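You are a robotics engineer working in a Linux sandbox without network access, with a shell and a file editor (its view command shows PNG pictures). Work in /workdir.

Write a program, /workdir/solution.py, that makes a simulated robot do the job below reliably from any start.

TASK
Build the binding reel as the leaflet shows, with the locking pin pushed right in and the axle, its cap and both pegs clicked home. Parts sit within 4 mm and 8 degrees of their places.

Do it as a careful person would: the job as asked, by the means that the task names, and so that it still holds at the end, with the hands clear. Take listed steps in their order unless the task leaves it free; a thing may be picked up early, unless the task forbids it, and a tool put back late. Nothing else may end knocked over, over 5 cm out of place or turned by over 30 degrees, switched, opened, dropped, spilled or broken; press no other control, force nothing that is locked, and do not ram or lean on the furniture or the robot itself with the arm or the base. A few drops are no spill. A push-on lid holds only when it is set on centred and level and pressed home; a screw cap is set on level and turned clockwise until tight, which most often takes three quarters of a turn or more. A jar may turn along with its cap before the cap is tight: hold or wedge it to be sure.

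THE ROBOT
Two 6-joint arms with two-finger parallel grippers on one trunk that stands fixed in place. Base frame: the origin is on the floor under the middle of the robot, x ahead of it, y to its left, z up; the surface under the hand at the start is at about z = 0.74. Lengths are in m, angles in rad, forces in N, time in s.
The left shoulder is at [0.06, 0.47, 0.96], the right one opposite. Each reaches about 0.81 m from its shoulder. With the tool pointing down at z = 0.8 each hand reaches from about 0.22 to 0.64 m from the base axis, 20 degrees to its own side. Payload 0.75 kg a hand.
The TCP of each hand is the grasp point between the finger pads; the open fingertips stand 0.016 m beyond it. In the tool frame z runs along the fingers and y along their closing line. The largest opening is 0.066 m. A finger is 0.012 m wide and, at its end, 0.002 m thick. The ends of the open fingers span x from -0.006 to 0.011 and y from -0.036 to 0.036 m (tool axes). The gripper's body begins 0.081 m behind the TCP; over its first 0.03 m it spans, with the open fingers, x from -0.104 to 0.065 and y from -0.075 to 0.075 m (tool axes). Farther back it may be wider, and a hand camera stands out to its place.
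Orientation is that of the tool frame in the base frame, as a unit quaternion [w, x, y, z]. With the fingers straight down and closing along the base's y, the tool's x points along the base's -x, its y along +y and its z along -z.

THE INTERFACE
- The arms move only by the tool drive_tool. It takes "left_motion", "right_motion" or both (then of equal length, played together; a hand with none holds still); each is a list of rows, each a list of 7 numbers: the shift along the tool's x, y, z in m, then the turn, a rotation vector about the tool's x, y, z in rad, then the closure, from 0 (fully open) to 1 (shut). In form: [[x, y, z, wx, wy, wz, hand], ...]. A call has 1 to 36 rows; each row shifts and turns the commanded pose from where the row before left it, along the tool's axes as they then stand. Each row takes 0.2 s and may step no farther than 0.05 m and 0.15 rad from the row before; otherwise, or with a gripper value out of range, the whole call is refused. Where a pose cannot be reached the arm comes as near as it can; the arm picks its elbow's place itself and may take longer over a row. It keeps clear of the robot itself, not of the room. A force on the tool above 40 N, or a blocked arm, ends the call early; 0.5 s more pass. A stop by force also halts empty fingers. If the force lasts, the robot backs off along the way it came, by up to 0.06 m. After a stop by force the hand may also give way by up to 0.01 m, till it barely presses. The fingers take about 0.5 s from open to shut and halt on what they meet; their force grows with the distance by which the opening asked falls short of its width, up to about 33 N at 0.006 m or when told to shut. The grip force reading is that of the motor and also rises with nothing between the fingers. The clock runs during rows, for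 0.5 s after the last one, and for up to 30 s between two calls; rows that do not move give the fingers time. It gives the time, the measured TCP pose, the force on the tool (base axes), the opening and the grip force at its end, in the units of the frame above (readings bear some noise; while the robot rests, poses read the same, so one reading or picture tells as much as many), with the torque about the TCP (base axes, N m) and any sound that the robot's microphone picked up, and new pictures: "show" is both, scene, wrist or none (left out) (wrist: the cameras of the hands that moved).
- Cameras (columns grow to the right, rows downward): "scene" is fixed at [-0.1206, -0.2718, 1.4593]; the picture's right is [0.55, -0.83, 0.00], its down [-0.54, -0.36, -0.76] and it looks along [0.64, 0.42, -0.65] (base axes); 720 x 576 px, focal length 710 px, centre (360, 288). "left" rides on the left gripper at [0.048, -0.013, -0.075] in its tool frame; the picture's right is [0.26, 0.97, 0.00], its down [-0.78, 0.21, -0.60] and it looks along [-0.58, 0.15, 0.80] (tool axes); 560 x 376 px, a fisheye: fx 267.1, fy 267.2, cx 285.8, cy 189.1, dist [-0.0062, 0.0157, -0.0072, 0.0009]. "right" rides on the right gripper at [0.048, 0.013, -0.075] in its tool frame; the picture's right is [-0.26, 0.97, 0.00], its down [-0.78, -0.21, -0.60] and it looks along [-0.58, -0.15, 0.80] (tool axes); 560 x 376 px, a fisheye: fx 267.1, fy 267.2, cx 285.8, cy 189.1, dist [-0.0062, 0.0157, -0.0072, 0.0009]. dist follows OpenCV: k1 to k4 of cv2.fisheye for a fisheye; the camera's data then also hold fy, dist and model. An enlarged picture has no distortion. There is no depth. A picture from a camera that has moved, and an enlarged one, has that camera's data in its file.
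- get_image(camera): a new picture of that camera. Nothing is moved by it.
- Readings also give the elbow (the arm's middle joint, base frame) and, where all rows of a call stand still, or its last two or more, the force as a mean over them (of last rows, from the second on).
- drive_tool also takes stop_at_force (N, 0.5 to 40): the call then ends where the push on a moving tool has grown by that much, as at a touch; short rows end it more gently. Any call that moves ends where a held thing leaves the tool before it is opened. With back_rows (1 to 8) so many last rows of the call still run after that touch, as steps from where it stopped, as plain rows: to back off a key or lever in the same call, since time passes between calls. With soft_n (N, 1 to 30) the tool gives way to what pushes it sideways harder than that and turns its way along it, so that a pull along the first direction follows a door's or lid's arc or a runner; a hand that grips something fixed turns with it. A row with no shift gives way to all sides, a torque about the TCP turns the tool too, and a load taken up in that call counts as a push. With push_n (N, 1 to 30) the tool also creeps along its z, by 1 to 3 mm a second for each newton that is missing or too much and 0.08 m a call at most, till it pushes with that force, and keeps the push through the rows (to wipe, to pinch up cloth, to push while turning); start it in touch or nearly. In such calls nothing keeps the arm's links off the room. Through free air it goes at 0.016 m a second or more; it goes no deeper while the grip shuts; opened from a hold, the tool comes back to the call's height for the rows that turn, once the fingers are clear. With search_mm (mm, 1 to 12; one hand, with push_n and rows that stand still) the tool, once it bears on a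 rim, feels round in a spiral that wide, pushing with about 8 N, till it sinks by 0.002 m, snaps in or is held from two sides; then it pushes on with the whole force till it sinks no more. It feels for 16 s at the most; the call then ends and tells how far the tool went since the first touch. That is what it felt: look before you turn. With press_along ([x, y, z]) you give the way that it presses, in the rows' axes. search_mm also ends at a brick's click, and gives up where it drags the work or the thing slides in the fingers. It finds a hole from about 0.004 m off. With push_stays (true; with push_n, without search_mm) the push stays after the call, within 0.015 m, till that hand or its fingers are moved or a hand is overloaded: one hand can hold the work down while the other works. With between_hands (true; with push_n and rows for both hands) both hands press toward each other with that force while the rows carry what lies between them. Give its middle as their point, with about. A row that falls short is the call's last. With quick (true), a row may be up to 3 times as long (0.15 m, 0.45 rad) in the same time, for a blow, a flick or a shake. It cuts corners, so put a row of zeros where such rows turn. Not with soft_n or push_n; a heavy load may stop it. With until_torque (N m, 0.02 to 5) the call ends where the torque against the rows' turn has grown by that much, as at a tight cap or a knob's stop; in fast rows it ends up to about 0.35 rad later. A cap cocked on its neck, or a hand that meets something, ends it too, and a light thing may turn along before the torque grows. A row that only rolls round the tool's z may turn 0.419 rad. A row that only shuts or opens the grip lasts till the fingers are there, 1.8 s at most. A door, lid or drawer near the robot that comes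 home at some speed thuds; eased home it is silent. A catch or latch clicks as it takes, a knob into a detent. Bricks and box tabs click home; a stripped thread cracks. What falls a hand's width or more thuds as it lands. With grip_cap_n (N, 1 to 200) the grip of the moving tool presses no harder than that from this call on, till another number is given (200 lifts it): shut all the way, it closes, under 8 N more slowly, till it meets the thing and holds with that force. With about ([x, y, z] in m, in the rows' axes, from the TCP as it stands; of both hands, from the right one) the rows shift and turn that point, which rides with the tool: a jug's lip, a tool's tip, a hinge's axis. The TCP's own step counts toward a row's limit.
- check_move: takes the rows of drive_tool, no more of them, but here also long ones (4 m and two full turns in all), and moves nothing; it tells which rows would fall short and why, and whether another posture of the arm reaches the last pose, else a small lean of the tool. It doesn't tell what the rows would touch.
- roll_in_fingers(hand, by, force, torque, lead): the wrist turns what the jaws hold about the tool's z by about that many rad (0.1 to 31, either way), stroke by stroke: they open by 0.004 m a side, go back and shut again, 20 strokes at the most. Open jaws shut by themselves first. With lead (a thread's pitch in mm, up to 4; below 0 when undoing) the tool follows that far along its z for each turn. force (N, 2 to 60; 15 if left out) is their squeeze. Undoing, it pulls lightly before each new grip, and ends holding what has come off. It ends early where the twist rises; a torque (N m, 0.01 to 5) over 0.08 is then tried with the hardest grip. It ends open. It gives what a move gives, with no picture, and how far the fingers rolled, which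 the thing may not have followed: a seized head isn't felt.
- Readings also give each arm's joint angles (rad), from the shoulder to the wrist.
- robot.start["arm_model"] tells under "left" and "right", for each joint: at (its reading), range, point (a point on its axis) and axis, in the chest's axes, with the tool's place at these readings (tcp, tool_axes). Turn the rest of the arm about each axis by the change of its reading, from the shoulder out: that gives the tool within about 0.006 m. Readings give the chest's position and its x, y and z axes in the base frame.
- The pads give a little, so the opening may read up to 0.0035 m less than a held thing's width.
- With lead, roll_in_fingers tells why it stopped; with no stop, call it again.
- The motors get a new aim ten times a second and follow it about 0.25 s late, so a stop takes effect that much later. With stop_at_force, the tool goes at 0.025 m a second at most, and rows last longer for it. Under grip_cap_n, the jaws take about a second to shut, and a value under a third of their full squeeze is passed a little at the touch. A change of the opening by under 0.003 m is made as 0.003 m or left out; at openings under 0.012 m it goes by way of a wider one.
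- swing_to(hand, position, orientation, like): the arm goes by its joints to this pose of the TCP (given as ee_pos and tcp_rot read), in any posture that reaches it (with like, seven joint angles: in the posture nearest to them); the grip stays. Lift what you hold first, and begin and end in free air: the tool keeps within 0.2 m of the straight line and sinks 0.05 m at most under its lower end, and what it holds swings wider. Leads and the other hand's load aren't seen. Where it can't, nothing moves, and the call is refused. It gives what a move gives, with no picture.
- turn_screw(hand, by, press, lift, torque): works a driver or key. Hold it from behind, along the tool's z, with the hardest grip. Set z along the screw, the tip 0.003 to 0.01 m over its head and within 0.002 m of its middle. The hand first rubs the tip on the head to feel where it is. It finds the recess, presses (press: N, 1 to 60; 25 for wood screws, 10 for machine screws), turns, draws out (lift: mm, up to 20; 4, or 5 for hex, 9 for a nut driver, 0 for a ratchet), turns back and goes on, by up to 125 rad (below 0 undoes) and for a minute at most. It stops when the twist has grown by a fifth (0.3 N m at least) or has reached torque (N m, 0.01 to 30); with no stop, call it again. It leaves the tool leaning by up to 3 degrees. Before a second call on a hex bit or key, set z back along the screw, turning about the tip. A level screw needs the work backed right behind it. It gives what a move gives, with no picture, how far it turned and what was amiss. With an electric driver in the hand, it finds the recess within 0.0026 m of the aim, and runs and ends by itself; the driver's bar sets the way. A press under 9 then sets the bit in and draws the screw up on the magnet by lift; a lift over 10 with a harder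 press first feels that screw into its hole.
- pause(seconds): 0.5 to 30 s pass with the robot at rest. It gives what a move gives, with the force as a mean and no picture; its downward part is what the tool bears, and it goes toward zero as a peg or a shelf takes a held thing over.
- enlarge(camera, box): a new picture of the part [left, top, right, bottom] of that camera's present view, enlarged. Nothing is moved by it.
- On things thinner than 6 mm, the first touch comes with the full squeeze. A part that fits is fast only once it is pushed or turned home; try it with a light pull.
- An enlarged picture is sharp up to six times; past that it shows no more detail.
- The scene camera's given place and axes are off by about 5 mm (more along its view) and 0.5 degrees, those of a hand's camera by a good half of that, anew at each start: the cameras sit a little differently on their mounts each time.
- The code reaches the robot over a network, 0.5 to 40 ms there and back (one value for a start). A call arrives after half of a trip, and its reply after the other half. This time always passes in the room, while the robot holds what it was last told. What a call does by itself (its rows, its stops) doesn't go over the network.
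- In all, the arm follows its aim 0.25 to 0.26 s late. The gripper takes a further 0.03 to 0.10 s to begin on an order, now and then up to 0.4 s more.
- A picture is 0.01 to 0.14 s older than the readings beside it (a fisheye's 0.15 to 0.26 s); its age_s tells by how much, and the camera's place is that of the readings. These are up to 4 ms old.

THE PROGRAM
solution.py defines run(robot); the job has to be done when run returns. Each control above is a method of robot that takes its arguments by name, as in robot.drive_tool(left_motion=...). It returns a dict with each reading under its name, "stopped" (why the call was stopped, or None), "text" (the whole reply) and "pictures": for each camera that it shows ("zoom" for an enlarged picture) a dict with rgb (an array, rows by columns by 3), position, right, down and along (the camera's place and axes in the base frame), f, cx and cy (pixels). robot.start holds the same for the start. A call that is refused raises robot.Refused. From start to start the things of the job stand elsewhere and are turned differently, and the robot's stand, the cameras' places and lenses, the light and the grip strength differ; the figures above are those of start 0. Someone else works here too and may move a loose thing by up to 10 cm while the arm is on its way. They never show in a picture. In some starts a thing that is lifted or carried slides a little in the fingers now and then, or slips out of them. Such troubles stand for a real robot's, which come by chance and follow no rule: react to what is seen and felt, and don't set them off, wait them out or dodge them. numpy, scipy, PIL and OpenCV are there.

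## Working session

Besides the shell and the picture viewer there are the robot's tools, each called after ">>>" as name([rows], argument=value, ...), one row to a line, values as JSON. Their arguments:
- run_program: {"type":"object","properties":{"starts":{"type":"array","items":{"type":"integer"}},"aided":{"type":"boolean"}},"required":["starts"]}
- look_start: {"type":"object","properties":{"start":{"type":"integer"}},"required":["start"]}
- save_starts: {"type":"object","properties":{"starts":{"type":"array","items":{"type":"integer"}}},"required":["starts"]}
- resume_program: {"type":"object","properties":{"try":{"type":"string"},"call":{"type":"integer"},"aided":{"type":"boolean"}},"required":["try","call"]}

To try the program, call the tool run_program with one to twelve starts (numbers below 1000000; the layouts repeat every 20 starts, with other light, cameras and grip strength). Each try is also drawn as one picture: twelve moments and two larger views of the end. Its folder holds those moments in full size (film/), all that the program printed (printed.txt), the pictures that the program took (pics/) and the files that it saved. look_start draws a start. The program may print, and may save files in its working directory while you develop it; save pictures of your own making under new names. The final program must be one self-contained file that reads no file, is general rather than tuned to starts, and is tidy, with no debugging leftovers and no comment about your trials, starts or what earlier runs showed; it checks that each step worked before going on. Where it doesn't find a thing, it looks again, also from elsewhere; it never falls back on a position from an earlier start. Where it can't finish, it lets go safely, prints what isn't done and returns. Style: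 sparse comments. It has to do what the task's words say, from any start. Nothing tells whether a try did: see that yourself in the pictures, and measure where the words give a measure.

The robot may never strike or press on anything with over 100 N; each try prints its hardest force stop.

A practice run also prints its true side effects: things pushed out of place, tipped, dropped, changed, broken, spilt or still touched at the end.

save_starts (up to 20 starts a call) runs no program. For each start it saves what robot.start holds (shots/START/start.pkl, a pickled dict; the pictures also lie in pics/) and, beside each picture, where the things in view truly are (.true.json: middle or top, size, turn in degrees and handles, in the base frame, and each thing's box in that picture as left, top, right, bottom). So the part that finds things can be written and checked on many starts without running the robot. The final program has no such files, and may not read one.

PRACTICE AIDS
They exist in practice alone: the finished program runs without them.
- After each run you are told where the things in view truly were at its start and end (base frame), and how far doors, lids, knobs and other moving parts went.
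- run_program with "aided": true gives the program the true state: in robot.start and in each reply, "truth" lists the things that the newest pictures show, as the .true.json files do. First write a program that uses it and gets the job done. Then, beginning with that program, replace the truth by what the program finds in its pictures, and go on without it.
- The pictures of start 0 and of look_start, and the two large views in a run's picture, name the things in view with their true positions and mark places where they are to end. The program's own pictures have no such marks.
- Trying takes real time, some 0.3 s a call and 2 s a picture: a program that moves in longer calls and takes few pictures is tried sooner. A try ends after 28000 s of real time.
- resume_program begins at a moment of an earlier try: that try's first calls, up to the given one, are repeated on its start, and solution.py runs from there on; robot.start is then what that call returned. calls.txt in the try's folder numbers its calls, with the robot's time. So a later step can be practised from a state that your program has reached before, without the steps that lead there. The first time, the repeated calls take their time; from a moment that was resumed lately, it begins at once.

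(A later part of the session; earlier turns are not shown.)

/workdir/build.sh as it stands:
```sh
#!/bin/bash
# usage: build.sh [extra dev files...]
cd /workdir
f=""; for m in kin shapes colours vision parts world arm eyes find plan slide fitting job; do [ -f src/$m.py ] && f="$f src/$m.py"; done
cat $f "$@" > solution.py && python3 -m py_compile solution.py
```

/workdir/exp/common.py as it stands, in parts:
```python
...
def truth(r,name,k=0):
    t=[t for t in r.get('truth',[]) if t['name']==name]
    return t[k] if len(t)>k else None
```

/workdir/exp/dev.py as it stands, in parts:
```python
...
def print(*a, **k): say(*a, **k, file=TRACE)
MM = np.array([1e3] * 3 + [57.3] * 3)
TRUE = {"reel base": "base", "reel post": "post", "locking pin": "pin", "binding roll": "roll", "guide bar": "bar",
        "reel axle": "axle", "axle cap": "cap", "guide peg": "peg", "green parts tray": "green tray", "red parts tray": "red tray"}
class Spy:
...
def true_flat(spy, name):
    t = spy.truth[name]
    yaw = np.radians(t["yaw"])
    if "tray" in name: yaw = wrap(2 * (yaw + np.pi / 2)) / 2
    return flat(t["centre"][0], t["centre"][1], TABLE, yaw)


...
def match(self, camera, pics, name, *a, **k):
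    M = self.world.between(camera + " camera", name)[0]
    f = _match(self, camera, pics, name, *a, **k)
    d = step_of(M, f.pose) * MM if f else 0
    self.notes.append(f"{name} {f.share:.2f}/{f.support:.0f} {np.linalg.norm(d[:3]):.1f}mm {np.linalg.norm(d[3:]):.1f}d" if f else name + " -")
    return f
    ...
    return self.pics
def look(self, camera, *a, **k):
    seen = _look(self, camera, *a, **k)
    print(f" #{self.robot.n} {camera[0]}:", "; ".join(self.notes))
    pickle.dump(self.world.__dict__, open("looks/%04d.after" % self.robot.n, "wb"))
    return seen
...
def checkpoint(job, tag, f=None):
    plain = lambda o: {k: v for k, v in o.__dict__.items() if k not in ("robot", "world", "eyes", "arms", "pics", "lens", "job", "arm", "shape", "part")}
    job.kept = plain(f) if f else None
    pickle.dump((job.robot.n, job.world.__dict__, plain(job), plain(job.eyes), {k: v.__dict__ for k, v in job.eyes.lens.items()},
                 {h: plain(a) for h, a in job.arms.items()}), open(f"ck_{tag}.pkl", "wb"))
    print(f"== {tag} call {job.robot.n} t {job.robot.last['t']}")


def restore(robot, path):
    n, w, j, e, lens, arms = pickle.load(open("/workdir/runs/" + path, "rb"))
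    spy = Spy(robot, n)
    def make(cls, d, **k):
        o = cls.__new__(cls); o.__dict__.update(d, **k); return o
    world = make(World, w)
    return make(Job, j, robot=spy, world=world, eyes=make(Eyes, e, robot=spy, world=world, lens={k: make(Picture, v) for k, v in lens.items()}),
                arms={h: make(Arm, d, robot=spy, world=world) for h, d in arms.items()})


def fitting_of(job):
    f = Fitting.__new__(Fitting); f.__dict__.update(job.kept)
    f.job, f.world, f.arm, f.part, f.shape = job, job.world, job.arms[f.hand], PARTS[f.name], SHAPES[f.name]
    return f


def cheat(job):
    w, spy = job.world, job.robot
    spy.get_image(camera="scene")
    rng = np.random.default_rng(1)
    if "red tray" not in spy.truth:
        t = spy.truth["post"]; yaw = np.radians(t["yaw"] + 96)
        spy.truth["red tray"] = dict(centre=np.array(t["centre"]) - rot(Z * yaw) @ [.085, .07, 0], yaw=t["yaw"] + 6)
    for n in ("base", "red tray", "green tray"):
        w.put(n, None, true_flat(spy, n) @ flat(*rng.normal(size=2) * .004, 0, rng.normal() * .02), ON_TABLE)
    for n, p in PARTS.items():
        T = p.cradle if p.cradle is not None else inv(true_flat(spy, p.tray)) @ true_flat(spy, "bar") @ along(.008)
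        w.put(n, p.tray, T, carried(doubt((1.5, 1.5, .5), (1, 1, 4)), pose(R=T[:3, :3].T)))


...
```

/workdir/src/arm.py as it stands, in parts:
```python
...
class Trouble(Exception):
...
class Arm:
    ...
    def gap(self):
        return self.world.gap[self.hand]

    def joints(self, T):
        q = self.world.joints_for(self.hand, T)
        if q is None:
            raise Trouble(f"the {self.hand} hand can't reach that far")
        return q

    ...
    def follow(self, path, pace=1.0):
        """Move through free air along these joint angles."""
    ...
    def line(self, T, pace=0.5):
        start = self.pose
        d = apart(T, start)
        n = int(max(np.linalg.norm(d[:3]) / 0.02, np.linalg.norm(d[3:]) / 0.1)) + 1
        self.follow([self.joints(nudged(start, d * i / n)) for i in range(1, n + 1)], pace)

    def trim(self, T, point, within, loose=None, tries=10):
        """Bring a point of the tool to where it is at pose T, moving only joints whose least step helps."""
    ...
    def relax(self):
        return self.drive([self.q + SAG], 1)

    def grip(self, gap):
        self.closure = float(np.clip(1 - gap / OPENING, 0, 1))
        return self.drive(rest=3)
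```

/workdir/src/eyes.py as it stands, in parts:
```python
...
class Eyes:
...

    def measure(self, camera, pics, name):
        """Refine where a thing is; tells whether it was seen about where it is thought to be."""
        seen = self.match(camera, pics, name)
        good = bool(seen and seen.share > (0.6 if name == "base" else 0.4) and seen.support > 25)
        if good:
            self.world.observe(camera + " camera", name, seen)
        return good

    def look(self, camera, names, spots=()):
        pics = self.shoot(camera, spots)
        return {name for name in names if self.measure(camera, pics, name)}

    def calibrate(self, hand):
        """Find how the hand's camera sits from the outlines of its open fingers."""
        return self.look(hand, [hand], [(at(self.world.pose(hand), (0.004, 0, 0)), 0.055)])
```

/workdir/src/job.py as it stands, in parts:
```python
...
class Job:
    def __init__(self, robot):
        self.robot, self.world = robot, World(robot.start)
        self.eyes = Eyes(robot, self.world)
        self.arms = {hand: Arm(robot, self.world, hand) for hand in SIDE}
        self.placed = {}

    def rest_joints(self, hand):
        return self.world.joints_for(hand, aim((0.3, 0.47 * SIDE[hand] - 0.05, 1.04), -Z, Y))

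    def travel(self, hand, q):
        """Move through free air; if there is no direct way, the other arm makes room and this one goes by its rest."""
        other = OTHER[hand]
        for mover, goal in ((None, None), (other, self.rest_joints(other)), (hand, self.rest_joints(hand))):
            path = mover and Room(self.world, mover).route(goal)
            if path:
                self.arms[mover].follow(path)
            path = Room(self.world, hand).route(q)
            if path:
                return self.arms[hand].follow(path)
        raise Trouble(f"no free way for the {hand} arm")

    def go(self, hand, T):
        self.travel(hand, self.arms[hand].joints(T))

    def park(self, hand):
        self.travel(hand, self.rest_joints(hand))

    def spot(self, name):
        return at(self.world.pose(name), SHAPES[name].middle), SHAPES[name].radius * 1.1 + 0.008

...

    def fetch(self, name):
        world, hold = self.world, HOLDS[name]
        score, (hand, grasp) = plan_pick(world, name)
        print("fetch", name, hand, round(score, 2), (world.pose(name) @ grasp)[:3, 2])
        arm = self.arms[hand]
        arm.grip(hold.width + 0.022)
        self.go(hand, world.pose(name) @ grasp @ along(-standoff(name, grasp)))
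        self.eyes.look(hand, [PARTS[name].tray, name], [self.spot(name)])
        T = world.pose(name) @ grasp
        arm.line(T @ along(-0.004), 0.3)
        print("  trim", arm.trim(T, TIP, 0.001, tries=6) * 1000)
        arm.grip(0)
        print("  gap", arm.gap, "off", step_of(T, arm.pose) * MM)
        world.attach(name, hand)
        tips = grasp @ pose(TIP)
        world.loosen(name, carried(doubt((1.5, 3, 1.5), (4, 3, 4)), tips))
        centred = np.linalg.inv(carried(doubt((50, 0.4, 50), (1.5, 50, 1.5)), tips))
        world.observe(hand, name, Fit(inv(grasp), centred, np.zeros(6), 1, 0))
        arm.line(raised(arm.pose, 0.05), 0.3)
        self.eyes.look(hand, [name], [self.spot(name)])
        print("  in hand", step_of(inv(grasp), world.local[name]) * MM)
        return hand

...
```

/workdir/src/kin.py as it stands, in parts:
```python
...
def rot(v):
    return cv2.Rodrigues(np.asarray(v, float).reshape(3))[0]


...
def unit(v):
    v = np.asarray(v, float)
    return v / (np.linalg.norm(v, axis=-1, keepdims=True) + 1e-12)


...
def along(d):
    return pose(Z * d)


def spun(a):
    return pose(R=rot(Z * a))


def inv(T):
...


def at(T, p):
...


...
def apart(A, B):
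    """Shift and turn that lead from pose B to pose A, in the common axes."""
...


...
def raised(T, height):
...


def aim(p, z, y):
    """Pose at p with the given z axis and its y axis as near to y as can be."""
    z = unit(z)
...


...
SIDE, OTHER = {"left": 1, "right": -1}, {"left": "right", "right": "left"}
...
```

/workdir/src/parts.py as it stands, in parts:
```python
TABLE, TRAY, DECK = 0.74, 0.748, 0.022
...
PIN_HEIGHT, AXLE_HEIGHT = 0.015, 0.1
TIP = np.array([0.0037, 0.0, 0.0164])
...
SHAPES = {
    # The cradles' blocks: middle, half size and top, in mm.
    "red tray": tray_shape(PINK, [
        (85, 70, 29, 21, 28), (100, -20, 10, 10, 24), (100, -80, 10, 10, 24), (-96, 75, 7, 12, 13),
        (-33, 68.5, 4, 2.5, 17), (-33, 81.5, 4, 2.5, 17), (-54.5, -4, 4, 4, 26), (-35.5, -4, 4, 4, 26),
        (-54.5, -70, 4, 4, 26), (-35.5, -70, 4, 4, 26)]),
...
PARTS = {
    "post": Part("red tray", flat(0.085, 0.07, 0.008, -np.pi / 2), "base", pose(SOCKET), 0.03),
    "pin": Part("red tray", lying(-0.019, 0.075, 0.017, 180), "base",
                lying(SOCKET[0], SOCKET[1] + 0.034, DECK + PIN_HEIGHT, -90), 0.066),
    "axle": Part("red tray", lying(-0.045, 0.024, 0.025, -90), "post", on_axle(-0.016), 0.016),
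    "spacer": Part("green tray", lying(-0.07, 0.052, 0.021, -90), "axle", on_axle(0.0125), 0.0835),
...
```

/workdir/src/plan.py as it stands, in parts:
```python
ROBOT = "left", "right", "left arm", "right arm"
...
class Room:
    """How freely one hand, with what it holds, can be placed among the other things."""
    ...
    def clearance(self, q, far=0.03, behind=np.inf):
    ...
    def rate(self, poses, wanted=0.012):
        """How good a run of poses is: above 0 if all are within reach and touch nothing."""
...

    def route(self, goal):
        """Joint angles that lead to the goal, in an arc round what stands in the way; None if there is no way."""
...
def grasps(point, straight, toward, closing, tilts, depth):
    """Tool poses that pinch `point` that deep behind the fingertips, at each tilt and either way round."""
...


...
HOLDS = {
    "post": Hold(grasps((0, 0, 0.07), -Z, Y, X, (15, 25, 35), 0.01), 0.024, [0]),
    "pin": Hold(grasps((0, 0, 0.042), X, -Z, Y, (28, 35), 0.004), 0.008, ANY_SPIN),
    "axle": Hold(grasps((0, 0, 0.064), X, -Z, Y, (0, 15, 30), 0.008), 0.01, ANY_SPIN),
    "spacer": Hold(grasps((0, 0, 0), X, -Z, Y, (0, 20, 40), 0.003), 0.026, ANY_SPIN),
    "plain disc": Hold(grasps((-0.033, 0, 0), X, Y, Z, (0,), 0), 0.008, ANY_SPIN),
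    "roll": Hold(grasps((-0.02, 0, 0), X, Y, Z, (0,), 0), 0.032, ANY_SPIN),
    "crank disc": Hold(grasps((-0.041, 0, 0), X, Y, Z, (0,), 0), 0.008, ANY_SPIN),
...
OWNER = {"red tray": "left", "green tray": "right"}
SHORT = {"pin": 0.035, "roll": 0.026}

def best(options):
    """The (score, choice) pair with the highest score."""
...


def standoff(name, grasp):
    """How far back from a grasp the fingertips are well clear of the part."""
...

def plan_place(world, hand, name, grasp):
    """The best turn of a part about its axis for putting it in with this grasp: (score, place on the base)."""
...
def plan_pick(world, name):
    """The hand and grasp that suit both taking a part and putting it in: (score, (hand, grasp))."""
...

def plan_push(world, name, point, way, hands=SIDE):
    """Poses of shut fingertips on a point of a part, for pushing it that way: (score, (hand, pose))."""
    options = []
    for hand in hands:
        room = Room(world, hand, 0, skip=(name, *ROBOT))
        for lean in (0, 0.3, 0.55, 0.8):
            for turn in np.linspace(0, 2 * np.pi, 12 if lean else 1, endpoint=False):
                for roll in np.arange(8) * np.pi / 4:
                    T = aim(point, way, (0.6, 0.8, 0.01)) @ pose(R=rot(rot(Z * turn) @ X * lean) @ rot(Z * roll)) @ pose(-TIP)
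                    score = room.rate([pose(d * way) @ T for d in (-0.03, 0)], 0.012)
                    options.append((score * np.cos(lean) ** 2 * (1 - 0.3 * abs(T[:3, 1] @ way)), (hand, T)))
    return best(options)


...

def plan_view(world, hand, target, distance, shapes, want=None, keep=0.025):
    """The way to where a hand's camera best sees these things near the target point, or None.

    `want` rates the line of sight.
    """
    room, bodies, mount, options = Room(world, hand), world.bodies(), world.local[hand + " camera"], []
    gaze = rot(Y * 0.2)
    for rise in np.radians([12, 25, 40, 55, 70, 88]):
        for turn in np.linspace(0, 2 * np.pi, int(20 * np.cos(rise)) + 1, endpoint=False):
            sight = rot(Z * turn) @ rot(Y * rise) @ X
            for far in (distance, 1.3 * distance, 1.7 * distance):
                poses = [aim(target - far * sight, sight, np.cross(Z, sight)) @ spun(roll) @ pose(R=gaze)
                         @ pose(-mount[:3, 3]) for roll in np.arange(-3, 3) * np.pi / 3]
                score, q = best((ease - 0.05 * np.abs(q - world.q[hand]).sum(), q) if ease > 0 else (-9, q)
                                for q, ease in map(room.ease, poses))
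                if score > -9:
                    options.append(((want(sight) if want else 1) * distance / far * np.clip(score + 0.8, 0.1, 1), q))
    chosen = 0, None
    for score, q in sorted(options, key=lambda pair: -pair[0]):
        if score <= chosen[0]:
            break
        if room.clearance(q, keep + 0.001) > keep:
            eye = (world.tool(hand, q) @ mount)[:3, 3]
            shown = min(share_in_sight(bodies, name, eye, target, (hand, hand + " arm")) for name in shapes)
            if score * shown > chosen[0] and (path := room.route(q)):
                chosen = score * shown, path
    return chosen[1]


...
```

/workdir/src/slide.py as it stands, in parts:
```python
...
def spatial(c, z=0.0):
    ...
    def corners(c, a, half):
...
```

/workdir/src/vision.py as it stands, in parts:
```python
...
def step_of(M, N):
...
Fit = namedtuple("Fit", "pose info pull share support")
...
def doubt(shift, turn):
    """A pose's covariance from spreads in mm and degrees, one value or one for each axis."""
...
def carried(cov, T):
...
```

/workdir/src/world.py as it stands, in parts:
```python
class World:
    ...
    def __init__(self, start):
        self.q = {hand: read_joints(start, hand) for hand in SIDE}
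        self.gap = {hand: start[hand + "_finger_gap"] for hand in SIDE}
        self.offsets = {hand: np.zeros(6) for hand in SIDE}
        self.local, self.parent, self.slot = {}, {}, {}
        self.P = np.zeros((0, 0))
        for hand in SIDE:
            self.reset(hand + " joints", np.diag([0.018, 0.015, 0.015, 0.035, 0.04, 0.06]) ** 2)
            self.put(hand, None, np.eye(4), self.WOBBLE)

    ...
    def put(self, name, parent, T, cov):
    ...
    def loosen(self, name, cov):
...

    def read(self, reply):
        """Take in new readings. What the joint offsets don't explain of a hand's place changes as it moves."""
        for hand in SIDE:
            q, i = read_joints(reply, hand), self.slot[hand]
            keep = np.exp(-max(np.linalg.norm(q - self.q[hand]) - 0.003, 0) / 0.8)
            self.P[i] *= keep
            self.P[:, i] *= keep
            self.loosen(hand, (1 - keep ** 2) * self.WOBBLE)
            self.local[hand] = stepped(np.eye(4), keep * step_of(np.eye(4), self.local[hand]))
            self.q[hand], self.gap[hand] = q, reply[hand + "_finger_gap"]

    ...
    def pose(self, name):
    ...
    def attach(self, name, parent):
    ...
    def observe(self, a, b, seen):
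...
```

>>> resume_program(try="025_start29", call=294, aided=true)

```text
start 29: the program ran to its end; ended at 417 s after 33 calls; force stops 0; side effects: br base is still touched; br axle is still touched; picture: runs/028_start29/film.png
truly, at the start (base frame, m): reel base middle [0.434, 0.262, 0.766], turned -86.0 degrees; reel post middle [0.529, 0.66, 0.808], turned -96.0 degrees; locking pin middle [0.382, 0.665, 0.757], turned -90.0 degrees; spacer middle [0.372, 0.011, 0.761], turned -164.0 degrees; plain disc middle [0.517, 0.038, 0.803], turned -167.0 degrees; binding roll middle [0.516, -0.029, 0.786], turned -164.0 degrees; crank disc middle [0.515, -0.11, 0.803], turned 89.0 degrees; guide bar middle [0.474, 0.588, 0.754], turned -99.0 degrees; reel axle middle [0.399, 0.562, 0.765], turned -91.0 degrees; axle cap middle [0.37, -0.071, 0.762], turned 92.0 degrees; guide peg middle [0.544, 0.57, 0.776], turned -90.0 degrees; guide peg middle [0.544, 0.51, 0.776], turned -90.0 degrees; green parts tray middle [0.441, -0.042, 0.755], turned -91.0 degrees; red parts tray middle [0.444, 0.59, 0.754], turned -90.0 degrees; binding reel leaflet middle [0.748, 0.219, 0.873], turned -81.0 degrees
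truly, at the end (base frame, m): reel base middle [0.391, 0.189, 0.766], turned 180.0 degrees; reel post middle [0.473, 0.165, 0.822], turned 165.0 degrees; locking pin middle [0.471, 0.175, 0.778], turned 180.0 degrees; spacer middle [0.372, 0.011, 0.761], turned -164.0 degrees; plain disc middle [0.517, 0.038, 0.803], turned -167.0 degrees; binding roll middle [0.516, -0.029, 0.786], turned -164.0 degrees; crank disc middle [0.515, -0.11, 0.803], turned 89.0 degrees; guide bar middle [0.473, 0.588, 0.754], turned -99.0 degrees; reel axle middle [0.426, 0.165, 0.864], turned 97.0 degrees; axle cap middle [0.37, -0.071, 0.762], turned 92.0 degrees; guide peg middle [0.543, 0.57, 0.776], turned -90.0 degrees; guide peg middle [0.543, 0.51, 0.776], turned -90.0 degrees; green parts tray middle [0.441, -0.042, 0.755], turned -91.0 degrees; binding reel leaflet middle [0.753, 0.22, 0.873], turned -82.0 degrees; red parts tray middle [0.443, 0.59, 0.754], turned -90.0 degrees
```

```bash
cd /workdir; cut -c1-330 runs/028_start29/trace.txt | head -70; cat runs/028_start29/printed.txt | tail -3
```

```text
  press 14.0 0.5 off [ 1.52 -0.76 13.89] [-0.01 -0.1  -0.16] F [ 3.55 -2.4   4.32] 0.009
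 #298 r: base 0.94/368 0.2mm 0.2d; post 0.75/458 1.0mm 1.1d; axle 0.64/201 2.0mm 1.3d
 #301 s: base 0.95/539 0.3mm 0.0d; post 0.73/398 1.0mm 1.0d; axle 0.72/256 0.6mm 0.6d
[ 0.73 -0.89 14.17] [-0.11  0.2  -0.  ]
hold down 0.6658961537034901 [0.1  0.06 0.02] [ 0.    0.52 -0.85]
  holding [1.4, 4.4, 25.7] [-0.28  3.32  3.96  0.84 -0.3  -0.1 ]
== held call 305 t 401.0
  press 11.4 2 off [ 0.32 -2.49  8.01] [-0.12  0.33  0.15] F [ 1.31 -3.22  3.92] 0.009
  press 6.0 4 off [-0.79 -2.92  0.24] [-0.05  0.3   0.32] F [ 2.17 -2.37  4.81] 0.009
 #310 s: base 0.94/532 0.3mm 0.1d; post 0.65/337 0.6mm 1.1d; axle 0.72/217 1.4mm 0.9d
 #313 l: base 0.89/121 0.5mm 0.2d; post 0.79/218 1.2mm 0.9d; axle 0.79/340 0.9mm 0.8d
[-0.39 -1.35  0.82] [ 0.47  0.57 -0.23] [0.424, 0.169, 0.863] 90 [0.391, 0.189, 0.766]
  press -1.2 6 off [-0.45 -0.52 -0.46] [-0.22  0.33 -0.04] F [ 1.59 -4.42 11.5 ] 0.009
  press -2.5 8 off [-0.45  0.64 -1.2 ] [ 0.09  0.12 -0.09] F [ 2.01 -6.07 16.6 ] 0.009
 #318 s: base 0.93/527 0.6mm 0.2d; post 0.70/359 1.2mm 1.3d; axle 0.64/175 0.5mm 0.4d
 #321 l: base 0.90/121 1.0mm 0.2d; post 0.85/231 1.7mm 0.9d; axle 0.77/338 0.9mm 0.6d
[-0.73  0.01  0.08] [-0.49  0.01  0.09] [0.425, 0.165, 0.863] 90 [0.391, 0.189, 0.766]
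   #322 drive_tool ['heard: snap'] 
  press -1.9 10 off [-2.09  0.   -2.21] [0.15 0.11 0.04] F [ 1.03 -5.   17.42] 0.009
 #324 r: base 0.87/74 2.2mm 0.1d; post -; axle -
 #327 s: base 0.93/520 0.8mm 0.1d; post 0.73/380 1.2mm 0.9d; axle 0.51/142 1.1mm 0.3d
{'name': 'reel axle', 'centre': [0.426, 0.165, 0.864], 'size': [0.016, 0.016, 0.104], 'yaw': 97.0, 'tilt': 88, 'foot_top_z': [0.853, 0.876], 'n': 327} {'name': 'reel post', 'centre': [0.473, 0.165, 0.822], 'size': [0.12, 0.04, 0.024], 'yaw': 165.0, 'tilt': 88, 'foot_top_z': [0.762, 0.883], 'n': 327}
== clicked call 327 t 416.5
```

```bash
cd /workdir
cat > src/fitting.py <<'E'


CLICKS = "axle", "cap", "first peg", "second peg"


def place_on_host(name, place):
    host = PARTS[name].host
    return place if host == "base" else inv(PARTS[host].place) @ place


class Thrust:
    """One hand moving a part along the line that leads to its seat."""

    def __init__(self, job, hand, name, place):
        self.job, self.world, self.arm, self.hand, self.name = job, job.world, job.arms[hand], hand, name
        self.part, self.local = PARTS[name], place_on_host(name, place)

    @property
    def seat(self):
        return self.world.pose(self.part.host) @ self.local

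    @property
    def off(self):
        """Where the point that bears the force is from its last place, in the seat's axes."""
        return at(inv(self.seat) @ self.arm.pose, self.point) - at(self.grasp, self.point)

    def tool(self, P):
        return self.seat @ P @ self.grasp

    def press(self, steps):
        """Take the part through (pose, force along its way) steps."""
        reply = self.arm.press([(self.tool(P), -self.seat[:3, 2] * force) for P, force in steps], self.point)
        print("  press", round(steps[-1][0][2, 3] * 1000, 1), steps[-1][1], "off", self.off * 1000, "F", reply[self.hand + "_contact_force"] @ self.seat[:3, :3], "W" * (len(steps) > 5))

    def advance(self, depth):
        """Go on to that distance from the seat in light steps; tells whether the part got there."""
        stuck = 0
        while (before := self.off[2]) > depth + 0.0015:
            if stuck > 3:
                return False
            if stuck:
                self.press(self.coax(before - 0.002, stuck))
            else:
                self.press([(along(max(before - 0.005, depth)), 1.5)])
            stuck = 0 if before - self.off[2] > 0.0012 else stuck + 1
        return True

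    def click(self, count):
        """Press ever harder till more than `count` clicks have been heard; tells whether they were."""
        if self.world.clicks > count:
            return True
        helper = self.part.host != "base" and self.job.hold_down(OTHER[self.hand], self.seat[:3, 3])
        for force in (4, 7, 9, 11, 13, 16, 19, 22):
            self.press([(along(self.off[2] - 0.0015), force)])
            if self.world.clicks > count or self.off[2] < -0.012:
                break
        self.arm.relax()
        if helper:
            helper.relax()
            helper.line(raised(helper.pose, 0.04))
        return self.world.clicks > count


class Push(Thrust):
    """Shut fingertips pushing a part the rest of its way."""

    point = TIP

    def __init__(self, job, name):
        place = job.world.pose(PARTS[name].host) @ place_on_host(name, PARTS[name].place)
        score, (hand, self.grasp) = plan_push(job.world, name, place)
        print("push", name, hand, round(score, 2), (place @ self.grasp)[:3, 2])
        if score <= 0:
            raise Trouble(f"no room to push the {name} home")
        super().__init__(job, hand, name, PARTS[name].place)

    def coax(self, depth, level):
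        return [(along(depth), 1.5 + 1.2 * level)]

    def run(self):
        job, count = self.job, self.world.clicks
        self.arm.grip(0)
        job.go(self.hand, self.tool(along(job.proud(self.name) + 0.03)))
        job.look_at(self.hand, self.name)
        self.arm.trim(self.tool(along(job.proud(self.name) + 0.005)), TIP, 0.001, self.seat[:3, 2])
        self.advance(-0.002)
        clicked = self.name in CLICKS and self.click(count)
        job.assume(self.name, max(self.off[2], 0))
        self.arm.line(self.tool(along(self.off[2] + 0.035)), 0.3)
        return clicked


class Fitting(Thrust):
    """One hand putting the part that it holds into its place."""

    def __init__(self, job, hand, name):
        score, place = plan_place(job.world, hand, name, inv(job.world.local[name]))
        print("place", name, round(score, 2), (job.world.pose("base") @ place @ inv(job.world.local[name]))[:3, 2])
        if score <= 0:
            raise Trouble(f"no room to put the {name} in")
        super().__init__(job, hand, name, place)
        self.nose, self.cameras = Z * SHAPES[name].corners[:, 2].min(), ["scene", hand]

    @property
    def grasp(self):
        return inv(self.world.local[self.name])

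    @property
    def point(self):
        return at(self.world.local[self.name], self.nose)

    @property
    def mouth(self):
        return at(self.seat, self.nose + Z * self.part.stroke)

    def look(self, cameras):
        """The cameras that saw both the part and what takes it."""
        self.job.check_grip(self.hand, self.name)
        self.world.shake(self.name)
        middle = (self.mouth + at(self.world.pose(self.name), self.nose)) / 2
        radius = max(0.035, np.abs(SHAPES[self.name].corners[:, :2]).max() * 1.25)
        return [camera for camera in cameras
                if {self.name, self.part.host} <= self.job.look_at(camera, self.name, (middle, radius))]

    def coax(self, depth, level):
        circle = 0.001 * (level + 0.3) * np.exp(1j * np.linspace(0, 2 * np.pi, 9))
        return [(pose(p), 1.5 + 0.5 * level) for p in spatial(np.r_[circle, 0], depth)]

    def entry(self, height):
        """The part's pose before its hole. The post's foot has no lead-in, so it goes in by one corner."""
        return self.cornered(0.0022, height, 1) if self.name == "post" else along(self.part.stroke + height)

    def cornered(self, inset, height, lean):
        corner = np.array([0.012, 0.02, 0])
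        tilt = rot(np.array([-0.065, 0.11, 0]) * lean)
        return pose(corner + (-inset, -inset, self.part.stroke + height), tilt) @ pose(-corner)

    def call_helper(self):
        """Bring the other hand's camera to where it sees what this hand's camera can't."""
        other, axis = OTHER[self.hand], self.seat[:3, 2]
        first = unit(self.mouth - self.world.pose(self.hand + " camera")[:3, 3])
        blind = unit(first - axis * (first @ axis))
        path = plan_view(self.world, other, self.mouth, 0.17, [self.name, self.part.host],
                         lambda sight: 0.1 + np.linalg.norm(np.cross(sight, blind)) ** 2)
        if path:
            self.job.arms[other].follow(path)
            self.cameras = [other, "scene", self.hand]

    def line_up(self):
        for _ in range(4):
            seen = self.look(self.cameras)
            if len(seen) < 2 and len(self.cameras) < 3:
                self.call_helper()
                seen = self.look(self.cameras)
            if not seen:
                return False
            miss = self.off - at(self.entry(0.003), self.nose) + self.nose
            print("  miss", miss * 1000, step_of(self.seat @ self.entry(0), self.world.pose(self.name))[3:] * 57.3, seen)
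            if np.hypot(*miss[:2]) < 0.001 and abs(miss[2]) < 0.002:
                break
            left = self.arm.trim(self.tool(self.entry(0.003)), self.point, 0.0006, self.seat[:3, 2])
            print("  trim", left * 1000)
            if np.linalg.norm(miss) < 0.008 and left < 0.001:
                break
        return True

    def engage(self):
        """Lead the part a little way into its hole; tells whether it went."""
        stroke = self.part.stroke
        if self.name == "post":
            self.press([(self.cornered(0.0022, -0.002, 1), 0.5)])
            self.press([(self.cornered(-0.003, -0.004, 1), 1.5)])
            self.press([(self.cornered(-0.002, -0.006, 0.6), 2), (self.cornered(-0.001, -0.009, 0.2), 2)])
        else:
            self.press([(along(stroke), 0), (along(stroke - 0.002), 0.5)])
        if not self.advance(stroke - 0.008):
            return False
        self.look([self.hand])
        print("  engaged", self.off * 1000)
        return self.off[2] < stroke - 0.003 and np.hypot(*self.off[:2]) < 0.005

    def release(self):
        arm, back = self.arm, standoff(self.name, self.grasp)
        depth = max(self.off[2], 0)
        arm.relax()
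        arm.grip(HOLDS[self.name].width + 0.008)
        self.job.assume(self.name, depth)
        arm.line(arm.pose @ along(-back), 0.3)

    def run(self):
        """Put the part in and let go of it; tells whether it clicked."""
        job, count, short = self.job, self.world.clicks, SHORT.get(self.name, 0)
        job.go(self.hand, self.tool(self.entry(0.03)))
        self.look([self.hand])
        for attempt in range(5):
            self.arm.line(self.tool(self.entry(0.007)), 0.3)
            if attempt == 1:
                self.call_helper()
            if self.line_up() and self.engage() and (self.advance(short) or self.off[2] < short + 0.005):
                break
        else:
            raise Trouble(f"the {self.name} won't go in")
        if not short:
            self.press([(along(self.off[2] - 0.003), 3)])
        clicked = self.name in CLICKS and self.click(count)
        self.release()
        return clicked
E
python3 - <<'E'
s=open('/workdir/src/plan.py').read()
a=s.index('def plan_push('); b=s.index('def plan_view(')
s=s[:a]+'''def leanings(point, way, leans):
    """Tool poses with the fingertips on a point, leaning from that way by these angles, to all sides."""
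    return [(lean, aim(point, way, (0.6, 0.8, 0.01)) @ spun(turn) @ pose(R=rot(X * lean)) @ spun(roll) @ pose(-TIP))
            for lean in leans for turn in np.linspace(0, 2 * np.pi, 12 if lean else 1, endpoint=False)
            for roll in np.arange(8) * np.pi / 4]


def in_view(world, hand, T, target):
    """From 0 to 1, how near the middle of the hand's picture the target lies."""
    return np.clip(unit(at(inv(T @ world.local[hand + " camera"]), target))[2] / 0.8, 0, 1)


def plan_push(world, name, seat):
    """The hand, and its pose in the part's frame, for pushing a part to its seat: (score, (hand, pose))."""
    top, options = SHAPES[name].solids[0 if name == "crank disc" else -1].points[:, 2].max(), []
    points = [(0, 0, top)] if name not in WHEELS else spatial(WHEELS[name] * 1j ** np.arange(1, 4), top)
    for hand in SIDE:
        room = Room(world, hand, 0, skip=(name, *ROBOT))
        for point in points:
            for lean, G in leanings(point, -Z, (0, 0.3, 0.55, 0.8)):
                score = room.rate([seat @ along(d) @ G for d in (0, 0.03 + SHORT.get(name, 0))])
                options.append((score * np.cos(lean) ** 2 * (1 - 0.5 * abs(G[2, 1])), (hand, G)))
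    return best(options)


def plan_hold_down(world, hand, target):
    """The pose of shut fingertips on the deck that keeps clear of the work at the target: (score, pose)."""
    room, B, options = Room(world, hand, 0, skip=["base"]), world.pose("base"), []
    for x, y in ((0.1, 0.055), (0.1, -0.055), (0.05, 0.055), (0.05, -0.04), (-0.01, 0.06), (-0.1, -0.055)):
        for lean, T in leanings(at(B, (x, y, DECK)), -Z, (0, 0.3, 0.55)):
            q, ease = room.ease(T)
            if ease > 0:
                free = room.clearance(q, 0.04, -0.015) / 0.04
                options.append((ease ** 0.3 * free * np.cos(lean) * (3 + in_view(world, hand, T, target)), T))
    return best(options or [(-1, None)])


'''+s[b:]
s=s.replace('''SHORT = {"pin": 0.035, "roll": 0.026}''','''# How far short of their seats the fingers must let go of parts, and how far from the axle wheels are pushed.
SHORT = {"pin": 0.035, "roll": 0.02}
WHEELS = {"spacer": 0.011, "plain disc": 0.014, "roll": 0.019, "crank disc": 0.014}''')
s=s.replace('grasps((-0.02, 0, 0), X, Y, Z, (0,), 0), 0.032','grasps((-0.025, 0, 0), X, Y, Z, (0,), 0), 0.032')
open('/workdir/src/plan.py','w').write(s)

s=open('/workdir/src/world.py').read()
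s=s.replace('''        self.local, self.parent, self.slot = {}, {}, {}
''','''        self.local, self.parent, self.slot, self.clicks = {}, {}, {}, 0
''')
s=s.replace('''    def read(self, reply):
        """Take in new readings. What the joint offsets don't explain of a hand's place changes as it moves."""
''','''    def play(self, name):
        """The covariance of a small move that a thing can make unnoticed, where it now is."""
        parent, T = self.parent[name], self.local[name]
        if parent in SIDE:
            return carried(doubt((1.2, 0.15, 1.2), (0.5, 2.5, 0.5)), inv(T) @ pose(TIP))
        if parent is None:
            return doubt((1.5, 1.5, 0.02), (0.02, 0.02, 0.6))
        if parent != PARTS[name].host:
            return carried(doubt((1.5, 1.5, 0.3), (0.7, 0.7, 2)), pose(R=T[:3, :3].T))
        if name == "post":
            return carried(doubt(0.2, (0.6, 1.2, 0.4)), along(PIN_HEIGHT))
        return doubt((0.2, 0.2, 0.2 if name == "axle" else 1.5), (0.7, 0.7, 0.1))

    def shake(self, *names):
        for name in names:
            self.loosen(name, self.play(name))

    def read(self, reply):
        """Take in new readings. What the joint offsets don't explain of a hand's place changes as it moves."""
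        self.clicks += "snap" in reply["text"] or "click" in reply["text"]
''')
open('/workdir/src/world.py','w').write(s)

s=open('/workdir/src/eyes.py').read()
a=s.index('    def measure('); b=s.index('    def look(')
s=s[:a]+'''    def measure(self, camera, pics, name):
        """Refine where a thing is; tells whether it was seen. A poor match is tried again with more leeway."""
        seen, leeway = self.match(camera, pics, name), 0
        if seen is None or seen.support < 40 * seen.share:
            return False
        for wider in (3, 8):
            if seen.share < 0.72 - 0.02 * wider:
                play = wider ** 2 * (self.world.play(name) if name in SHAPES else doubt(1.5, 0.2))
                other = self.match(camera, pics, name, play)
                if other and other.share > max(seen.share + 0.13, 0.6) and other.support > 1.15 * seen.support:
                    seen, leeway = other, play
        good = seen.share > (0.58 if name == "base" else 0.48) and seen.support > 25
        if good:
            self.world.loosen(name if name in SHAPES else name + " camera", leeway)
            self.world.observe(camera + " camera", name, seen)
        return good

'''+s[b:]
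open('/workdir/src/eyes.py','w').write(s)

s=open('/workdir/src/job.py').read()
a=s.index('    def fetch(self, name):')
s=s[:a]+'''    def look_at(self, camera, name, spot=None):
        """Look at a part together with what carries or takes it; gives the names of those that were seen."""
        host = PARTS[name].host
        names = ([PARTS[host].host] if host != "base" else []) + [host, name]
        return self.eyes.look(camera, names, [spot or self.spot(name)])

    def check_grip(self, hand, name):
        if not -0.005 < self.world.gap[hand] - HOLDS[name].width < 0.003:
            raise Trouble(f"the {name} isn't in the fingers")

    def fetch(self, name):
        world, hold = self.world, HOLDS[name]
        score, (hand, grasp) = plan_pick(world, name)
        print("fetch", name, hand, round(score, 2), (world.pose(name) @ grasp)[:3, 2])
        arm = self.arms[hand]
        self.park(OTHER[hand])
        arm.grip(hold.width + 0.022)
        self.go(hand, world.pose(name) @ grasp @ along(-standoff(name, grasp)))
        self.eyes.look(hand, [PARTS[name].tray, name], [self.spot(name)])
        T = world.pose(name) @ grasp
        arm.line(T @ along(-0.004), 0.3)
        print("  trim", arm.trim(T, TIP, 0.001, tries=6) * 1000)
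        arm.grip(0)
        print("  gap", arm.gap, "off", step_of(T, arm.pose) * MM)
        self.check_grip(hand, name)
        world.attach(name, hand)
        tips = grasp @ pose(TIP)
        world.loosen(name, carried(doubt((1.5, 3, 1.5), (4, 3, 4)), tips))
        centred = np.linalg.inv(carried(doubt((50, 0.4, 50), (1.5, 50, 1.5)), tips))
        world.observe(hand, name, Fit(inv(grasp), centred, np.zeros(6), 1, 0))
        arm.line(raised(arm.pose, 0.05), 0.3)
        self.eyes.look(hand, [name], [self.spot(name)])
        print("  in hand", step_of(inv(grasp), world.local[name]) * MM)
        return hand

    def hold_down(self, hand, target):
        """Press the base on the table with shut fingertips, so that it stands a push from the side."""
        arm = self.arms[hand]
        score, T = plan_hold_down(self.world, hand, target)
        print("hold down", score, at(inv(self.world.pose("base")) @ T, TIP), T[:3, 2])
        arm.grip(0)
        path = score > 0 and Room(self.world, hand).route(arm.joints(raised(T, 0.03)))
        if not path:
            raise Trouble("no room to hold the base down")
        arm.follow(path)
        arm.line(raised(T, 0.003), 0.3)
        r = arm.press([(raised(T, -0.002), -Z * force) for force in (3, 10, 17)], TIP)
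        print("  holding", r[hand + "_contact_force"], apart(arm.pose, T) * MM)
        return arm

    def assume(self, name, proud):
        """Take it that a part is on the line to its seat, that far out."""
        part = PARTS[name]
        self.world.put(name, part.host, place_on_host(name, part.place) @ along(proud), doubt((0.4, 0.4, 2), (1, 1, 0.5)))
        self.world.shake("base", part.host, *["post"] * (part.host == "axle"))

    def proud(self, name):
        """How far a part stands out from its seat."""
        return (inv(place_on_host(name, PARTS[name].place)) @ self.world.local[name])[2, 3]

    def mount(self, name):
        fitting = Fitting(self, self.fetch(name), name)
        clicked = fitting.run()
        for _ in range(3):
            seen = [camera for camera in (fitting.hand, "scene") if name in self.look_at(camera, name)]
            print("  proud", self.proud(name) * 1000, step_of(place_on_host(name, PARTS[name].place), self.world.local[name]) * MM, seen, clicked)
            if clicked or name == "roll" or (name not in CLICKS and self.proud(name) < 0.002):
                return
            clicked = Push(self, name).run()
'''
s=s.replace('''        self.placed = {}
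''','')
s=s.replace('''        self.travel(hand, self.rest_joints(hand))
''','''        if np.abs(self.arms[hand].q - self.rest_joints(hand)).max() > 0.1:
            self.travel(hand, self.rest_joints(hand))
''')
s=s.replace('''            path = Room(self.world, hand).route(q)
            if path:
                return self.arms[hand].follow(path)''','''            free = Room(self.world, hand, skip=SHAPES).clearance(q, 0.04, -0.02) > 0.02 or mover
            path = free and Room(self.world, hand).route(q)
            if path:
                return self.arms[hand].follow(path)''')
open('/workdir/src/job.py','w').write(s)

s=open('/workdir/exp/dev.py').read()
s=s.replace('''t {job.robot.last['t']}")''','''t {job.robot.last['t']} real {time.time() - T0:.0f} cpu {time.process_time():.0f}")''')
s=s.replace("MM = np","T0 = time.time()\nMM = np")
s=s.replace("    world = make(World, w)\n","    world = make(World, w); world.__dict__.setdefault('clicks', 0)\n")
a=s.index('def fitting_of'); b=s.index('def cheat')
s=s[:a]+s[b:]
s+='''

def truly(job, name):
    spy = job.robot; B = true_flat(spy, "base")
    t = spy.truth.get("peg" if "peg" in name else name)
    if t: print("  TRUE", name, "age", spy.n - t["n"], (at(inv(B), t["centre"]) - at(PARTS[name].place, SHAPES[name].middle)) * 1000, "tilt", t["tilt"], "base", spy.truth["base"]["centre"], spy.truth["base"]["yaw"])
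'''
open('/workdir/exp/dev.py','w').write(s)
E
cat > exp/g6.py <<'E'


def run(robot):
    job = restore(robot, "028_start29/ck_clicked.pkl"); w = job.world
    a = job.arms["right"]; a.relax(); a.line(raised(a.pose, .04))
    a = job.arms["left"]; a.relax(); a.grip(.02); job.assume("axle", 0); a.line(a.pose @ along(-.05))
    w.put("post", "base", PARTS["post"].place, 2 * w.play("post")); job.assume("pin", 0)
    job.look_at("left", "axle")
    for name in list(PARTS)[3:]:
        job.mount(name); truly(job, name)
        checkpoint(job, name[:3])
    for h in SIDE: job.park(h)
    job.robot.get_image(camera="scene")
    for name in PARTS: truly(job, name)
E
./build.sh exp/dev.py exp/g6.py
```

```text
(no output)
```

>>> resume_program(try="028_start29", call=327, aided=true)

```text
start 29: the program crashed; ended at 661 s after 200 calls; force stops 0; side effects: none; picture: runs/029_start29/film.png
truly, at the start (base frame, m): reel base middle [0.434, 0.262, 0.766], turned -86.0 degrees; reel post middle [0.529, 0.66, 0.808], turned -96.0 degrees; locking pin middle [0.382, 0.665, 0.757], turned -90.0 degrees; spacer middle [0.372, 0.011, 0.761], turned -164.0 degrees; plain disc middle [0.517, 0.038, 0.803], turned -167.0 degrees; binding roll middle [0.516, -0.029, 0.786], turned -164.0 degrees; crank disc middle [0.515, -0.11, 0.803], turned 89.0 degrees; guide bar middle [0.474, 0.588, 0.754], turned -99.0 degrees; reel axle middle [0.399, 0.562, 0.765], turned -91.0 degrees; axle cap middle [0.37, -0.071, 0.762], turned 92.0 degrees; guide peg middle [0.544, 0.57, 0.776], turned -90.0 degrees; guide peg middle [0.544, 0.51, 0.776], turned -90.0 degrees; green parts tray middle [0.441, -0.042, 0.755], turned -91.0 degrees; red parts tray middle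 [0.444, 0.59, 0.754], turned -90.0 degrees; binding reel leaflet middle [0.748, 0.219, 0.873], turned -81.0 degrees
truly, at the end (base frame, m): reel base middle [0.393, 0.188, 0.766], turned 180.0 degrees; reel post middle [0.472, 0.166, 0.822], turned -1.0 degrees; locking pin middle [0.473, 0.175, 0.778], turned 180.0 degrees; spacer middle [0.445, 0.166, 0.861], turned -87.0 degrees; plain disc middle [0.432, 0.166, 0.861], turned 95.0 degrees; binding roll middle [0.398, 0.166, 0.86], turned 90.0 degrees; crank disc middle [0.514, -0.11, 0.803], turned 179.0 degrees; guide bar middle [0.473, 0.588, 0.754], turned -99.0 degrees; reel axle middle [0.423, 0.166, 0.861], turned 85.0 degrees; axle cap middle [0.37, -0.071, 0.762], turned 178.0 degrees; guide peg middle [0.543, 0.57, 0.776], turned -90.0 degrees; guide peg middle [0.543, 0.51, 0.776], turned -90.0 degrees; green parts tray middle [0.441, -0.042, 0.755], turned -91.0 degrees; red parts tray middle [0.443, 0.59, 0.754], turned -90.0 degrees; binding reel leaflet middle [0.753, 0.22, 0.873], turned -82.0 degrees
Traceback (most recent call last):
  File "solution.py", line 1774, in run
    job.mount(name); truly(job, name)
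    ~~~~~~~~~^^^^^^
  File "solution.py", line 1627, in mount
    fitting = Fitting(self, self.fetch(name), name)
                            ~~~~~~~~~~^^^^^^
  File "solution.py", line 1596, in fetch
    arm.line(raised(arm.pose, 0.05), 0.3)
    ~~~~~~~~^^^^^^^^^^^^^^^^^^^^^^^^^^^^^
  File "solution.py", line 811, in line
    self.follow([self.joints(nudged(start, d * i / n)) for i in range(1, n + 1)], pace)
    ~~~~~~~~~~~^^^^^^^^^^^^^^^^^^^^^^^^^^^^^^^^^^^^^^^^^^^^^^^^^^^^^^^^^^^^^^^^^^^^^^^^
  File "solution.py", line 802, in follow
    raise Trouble(f"the {self.hand} arm was stopped: {reply['stopped']}")
<run_path>.Trouble: the right arm was stopped: stopped in row 6 (right hand): the held thing left the tool; the commanded pose is now the measured one
```

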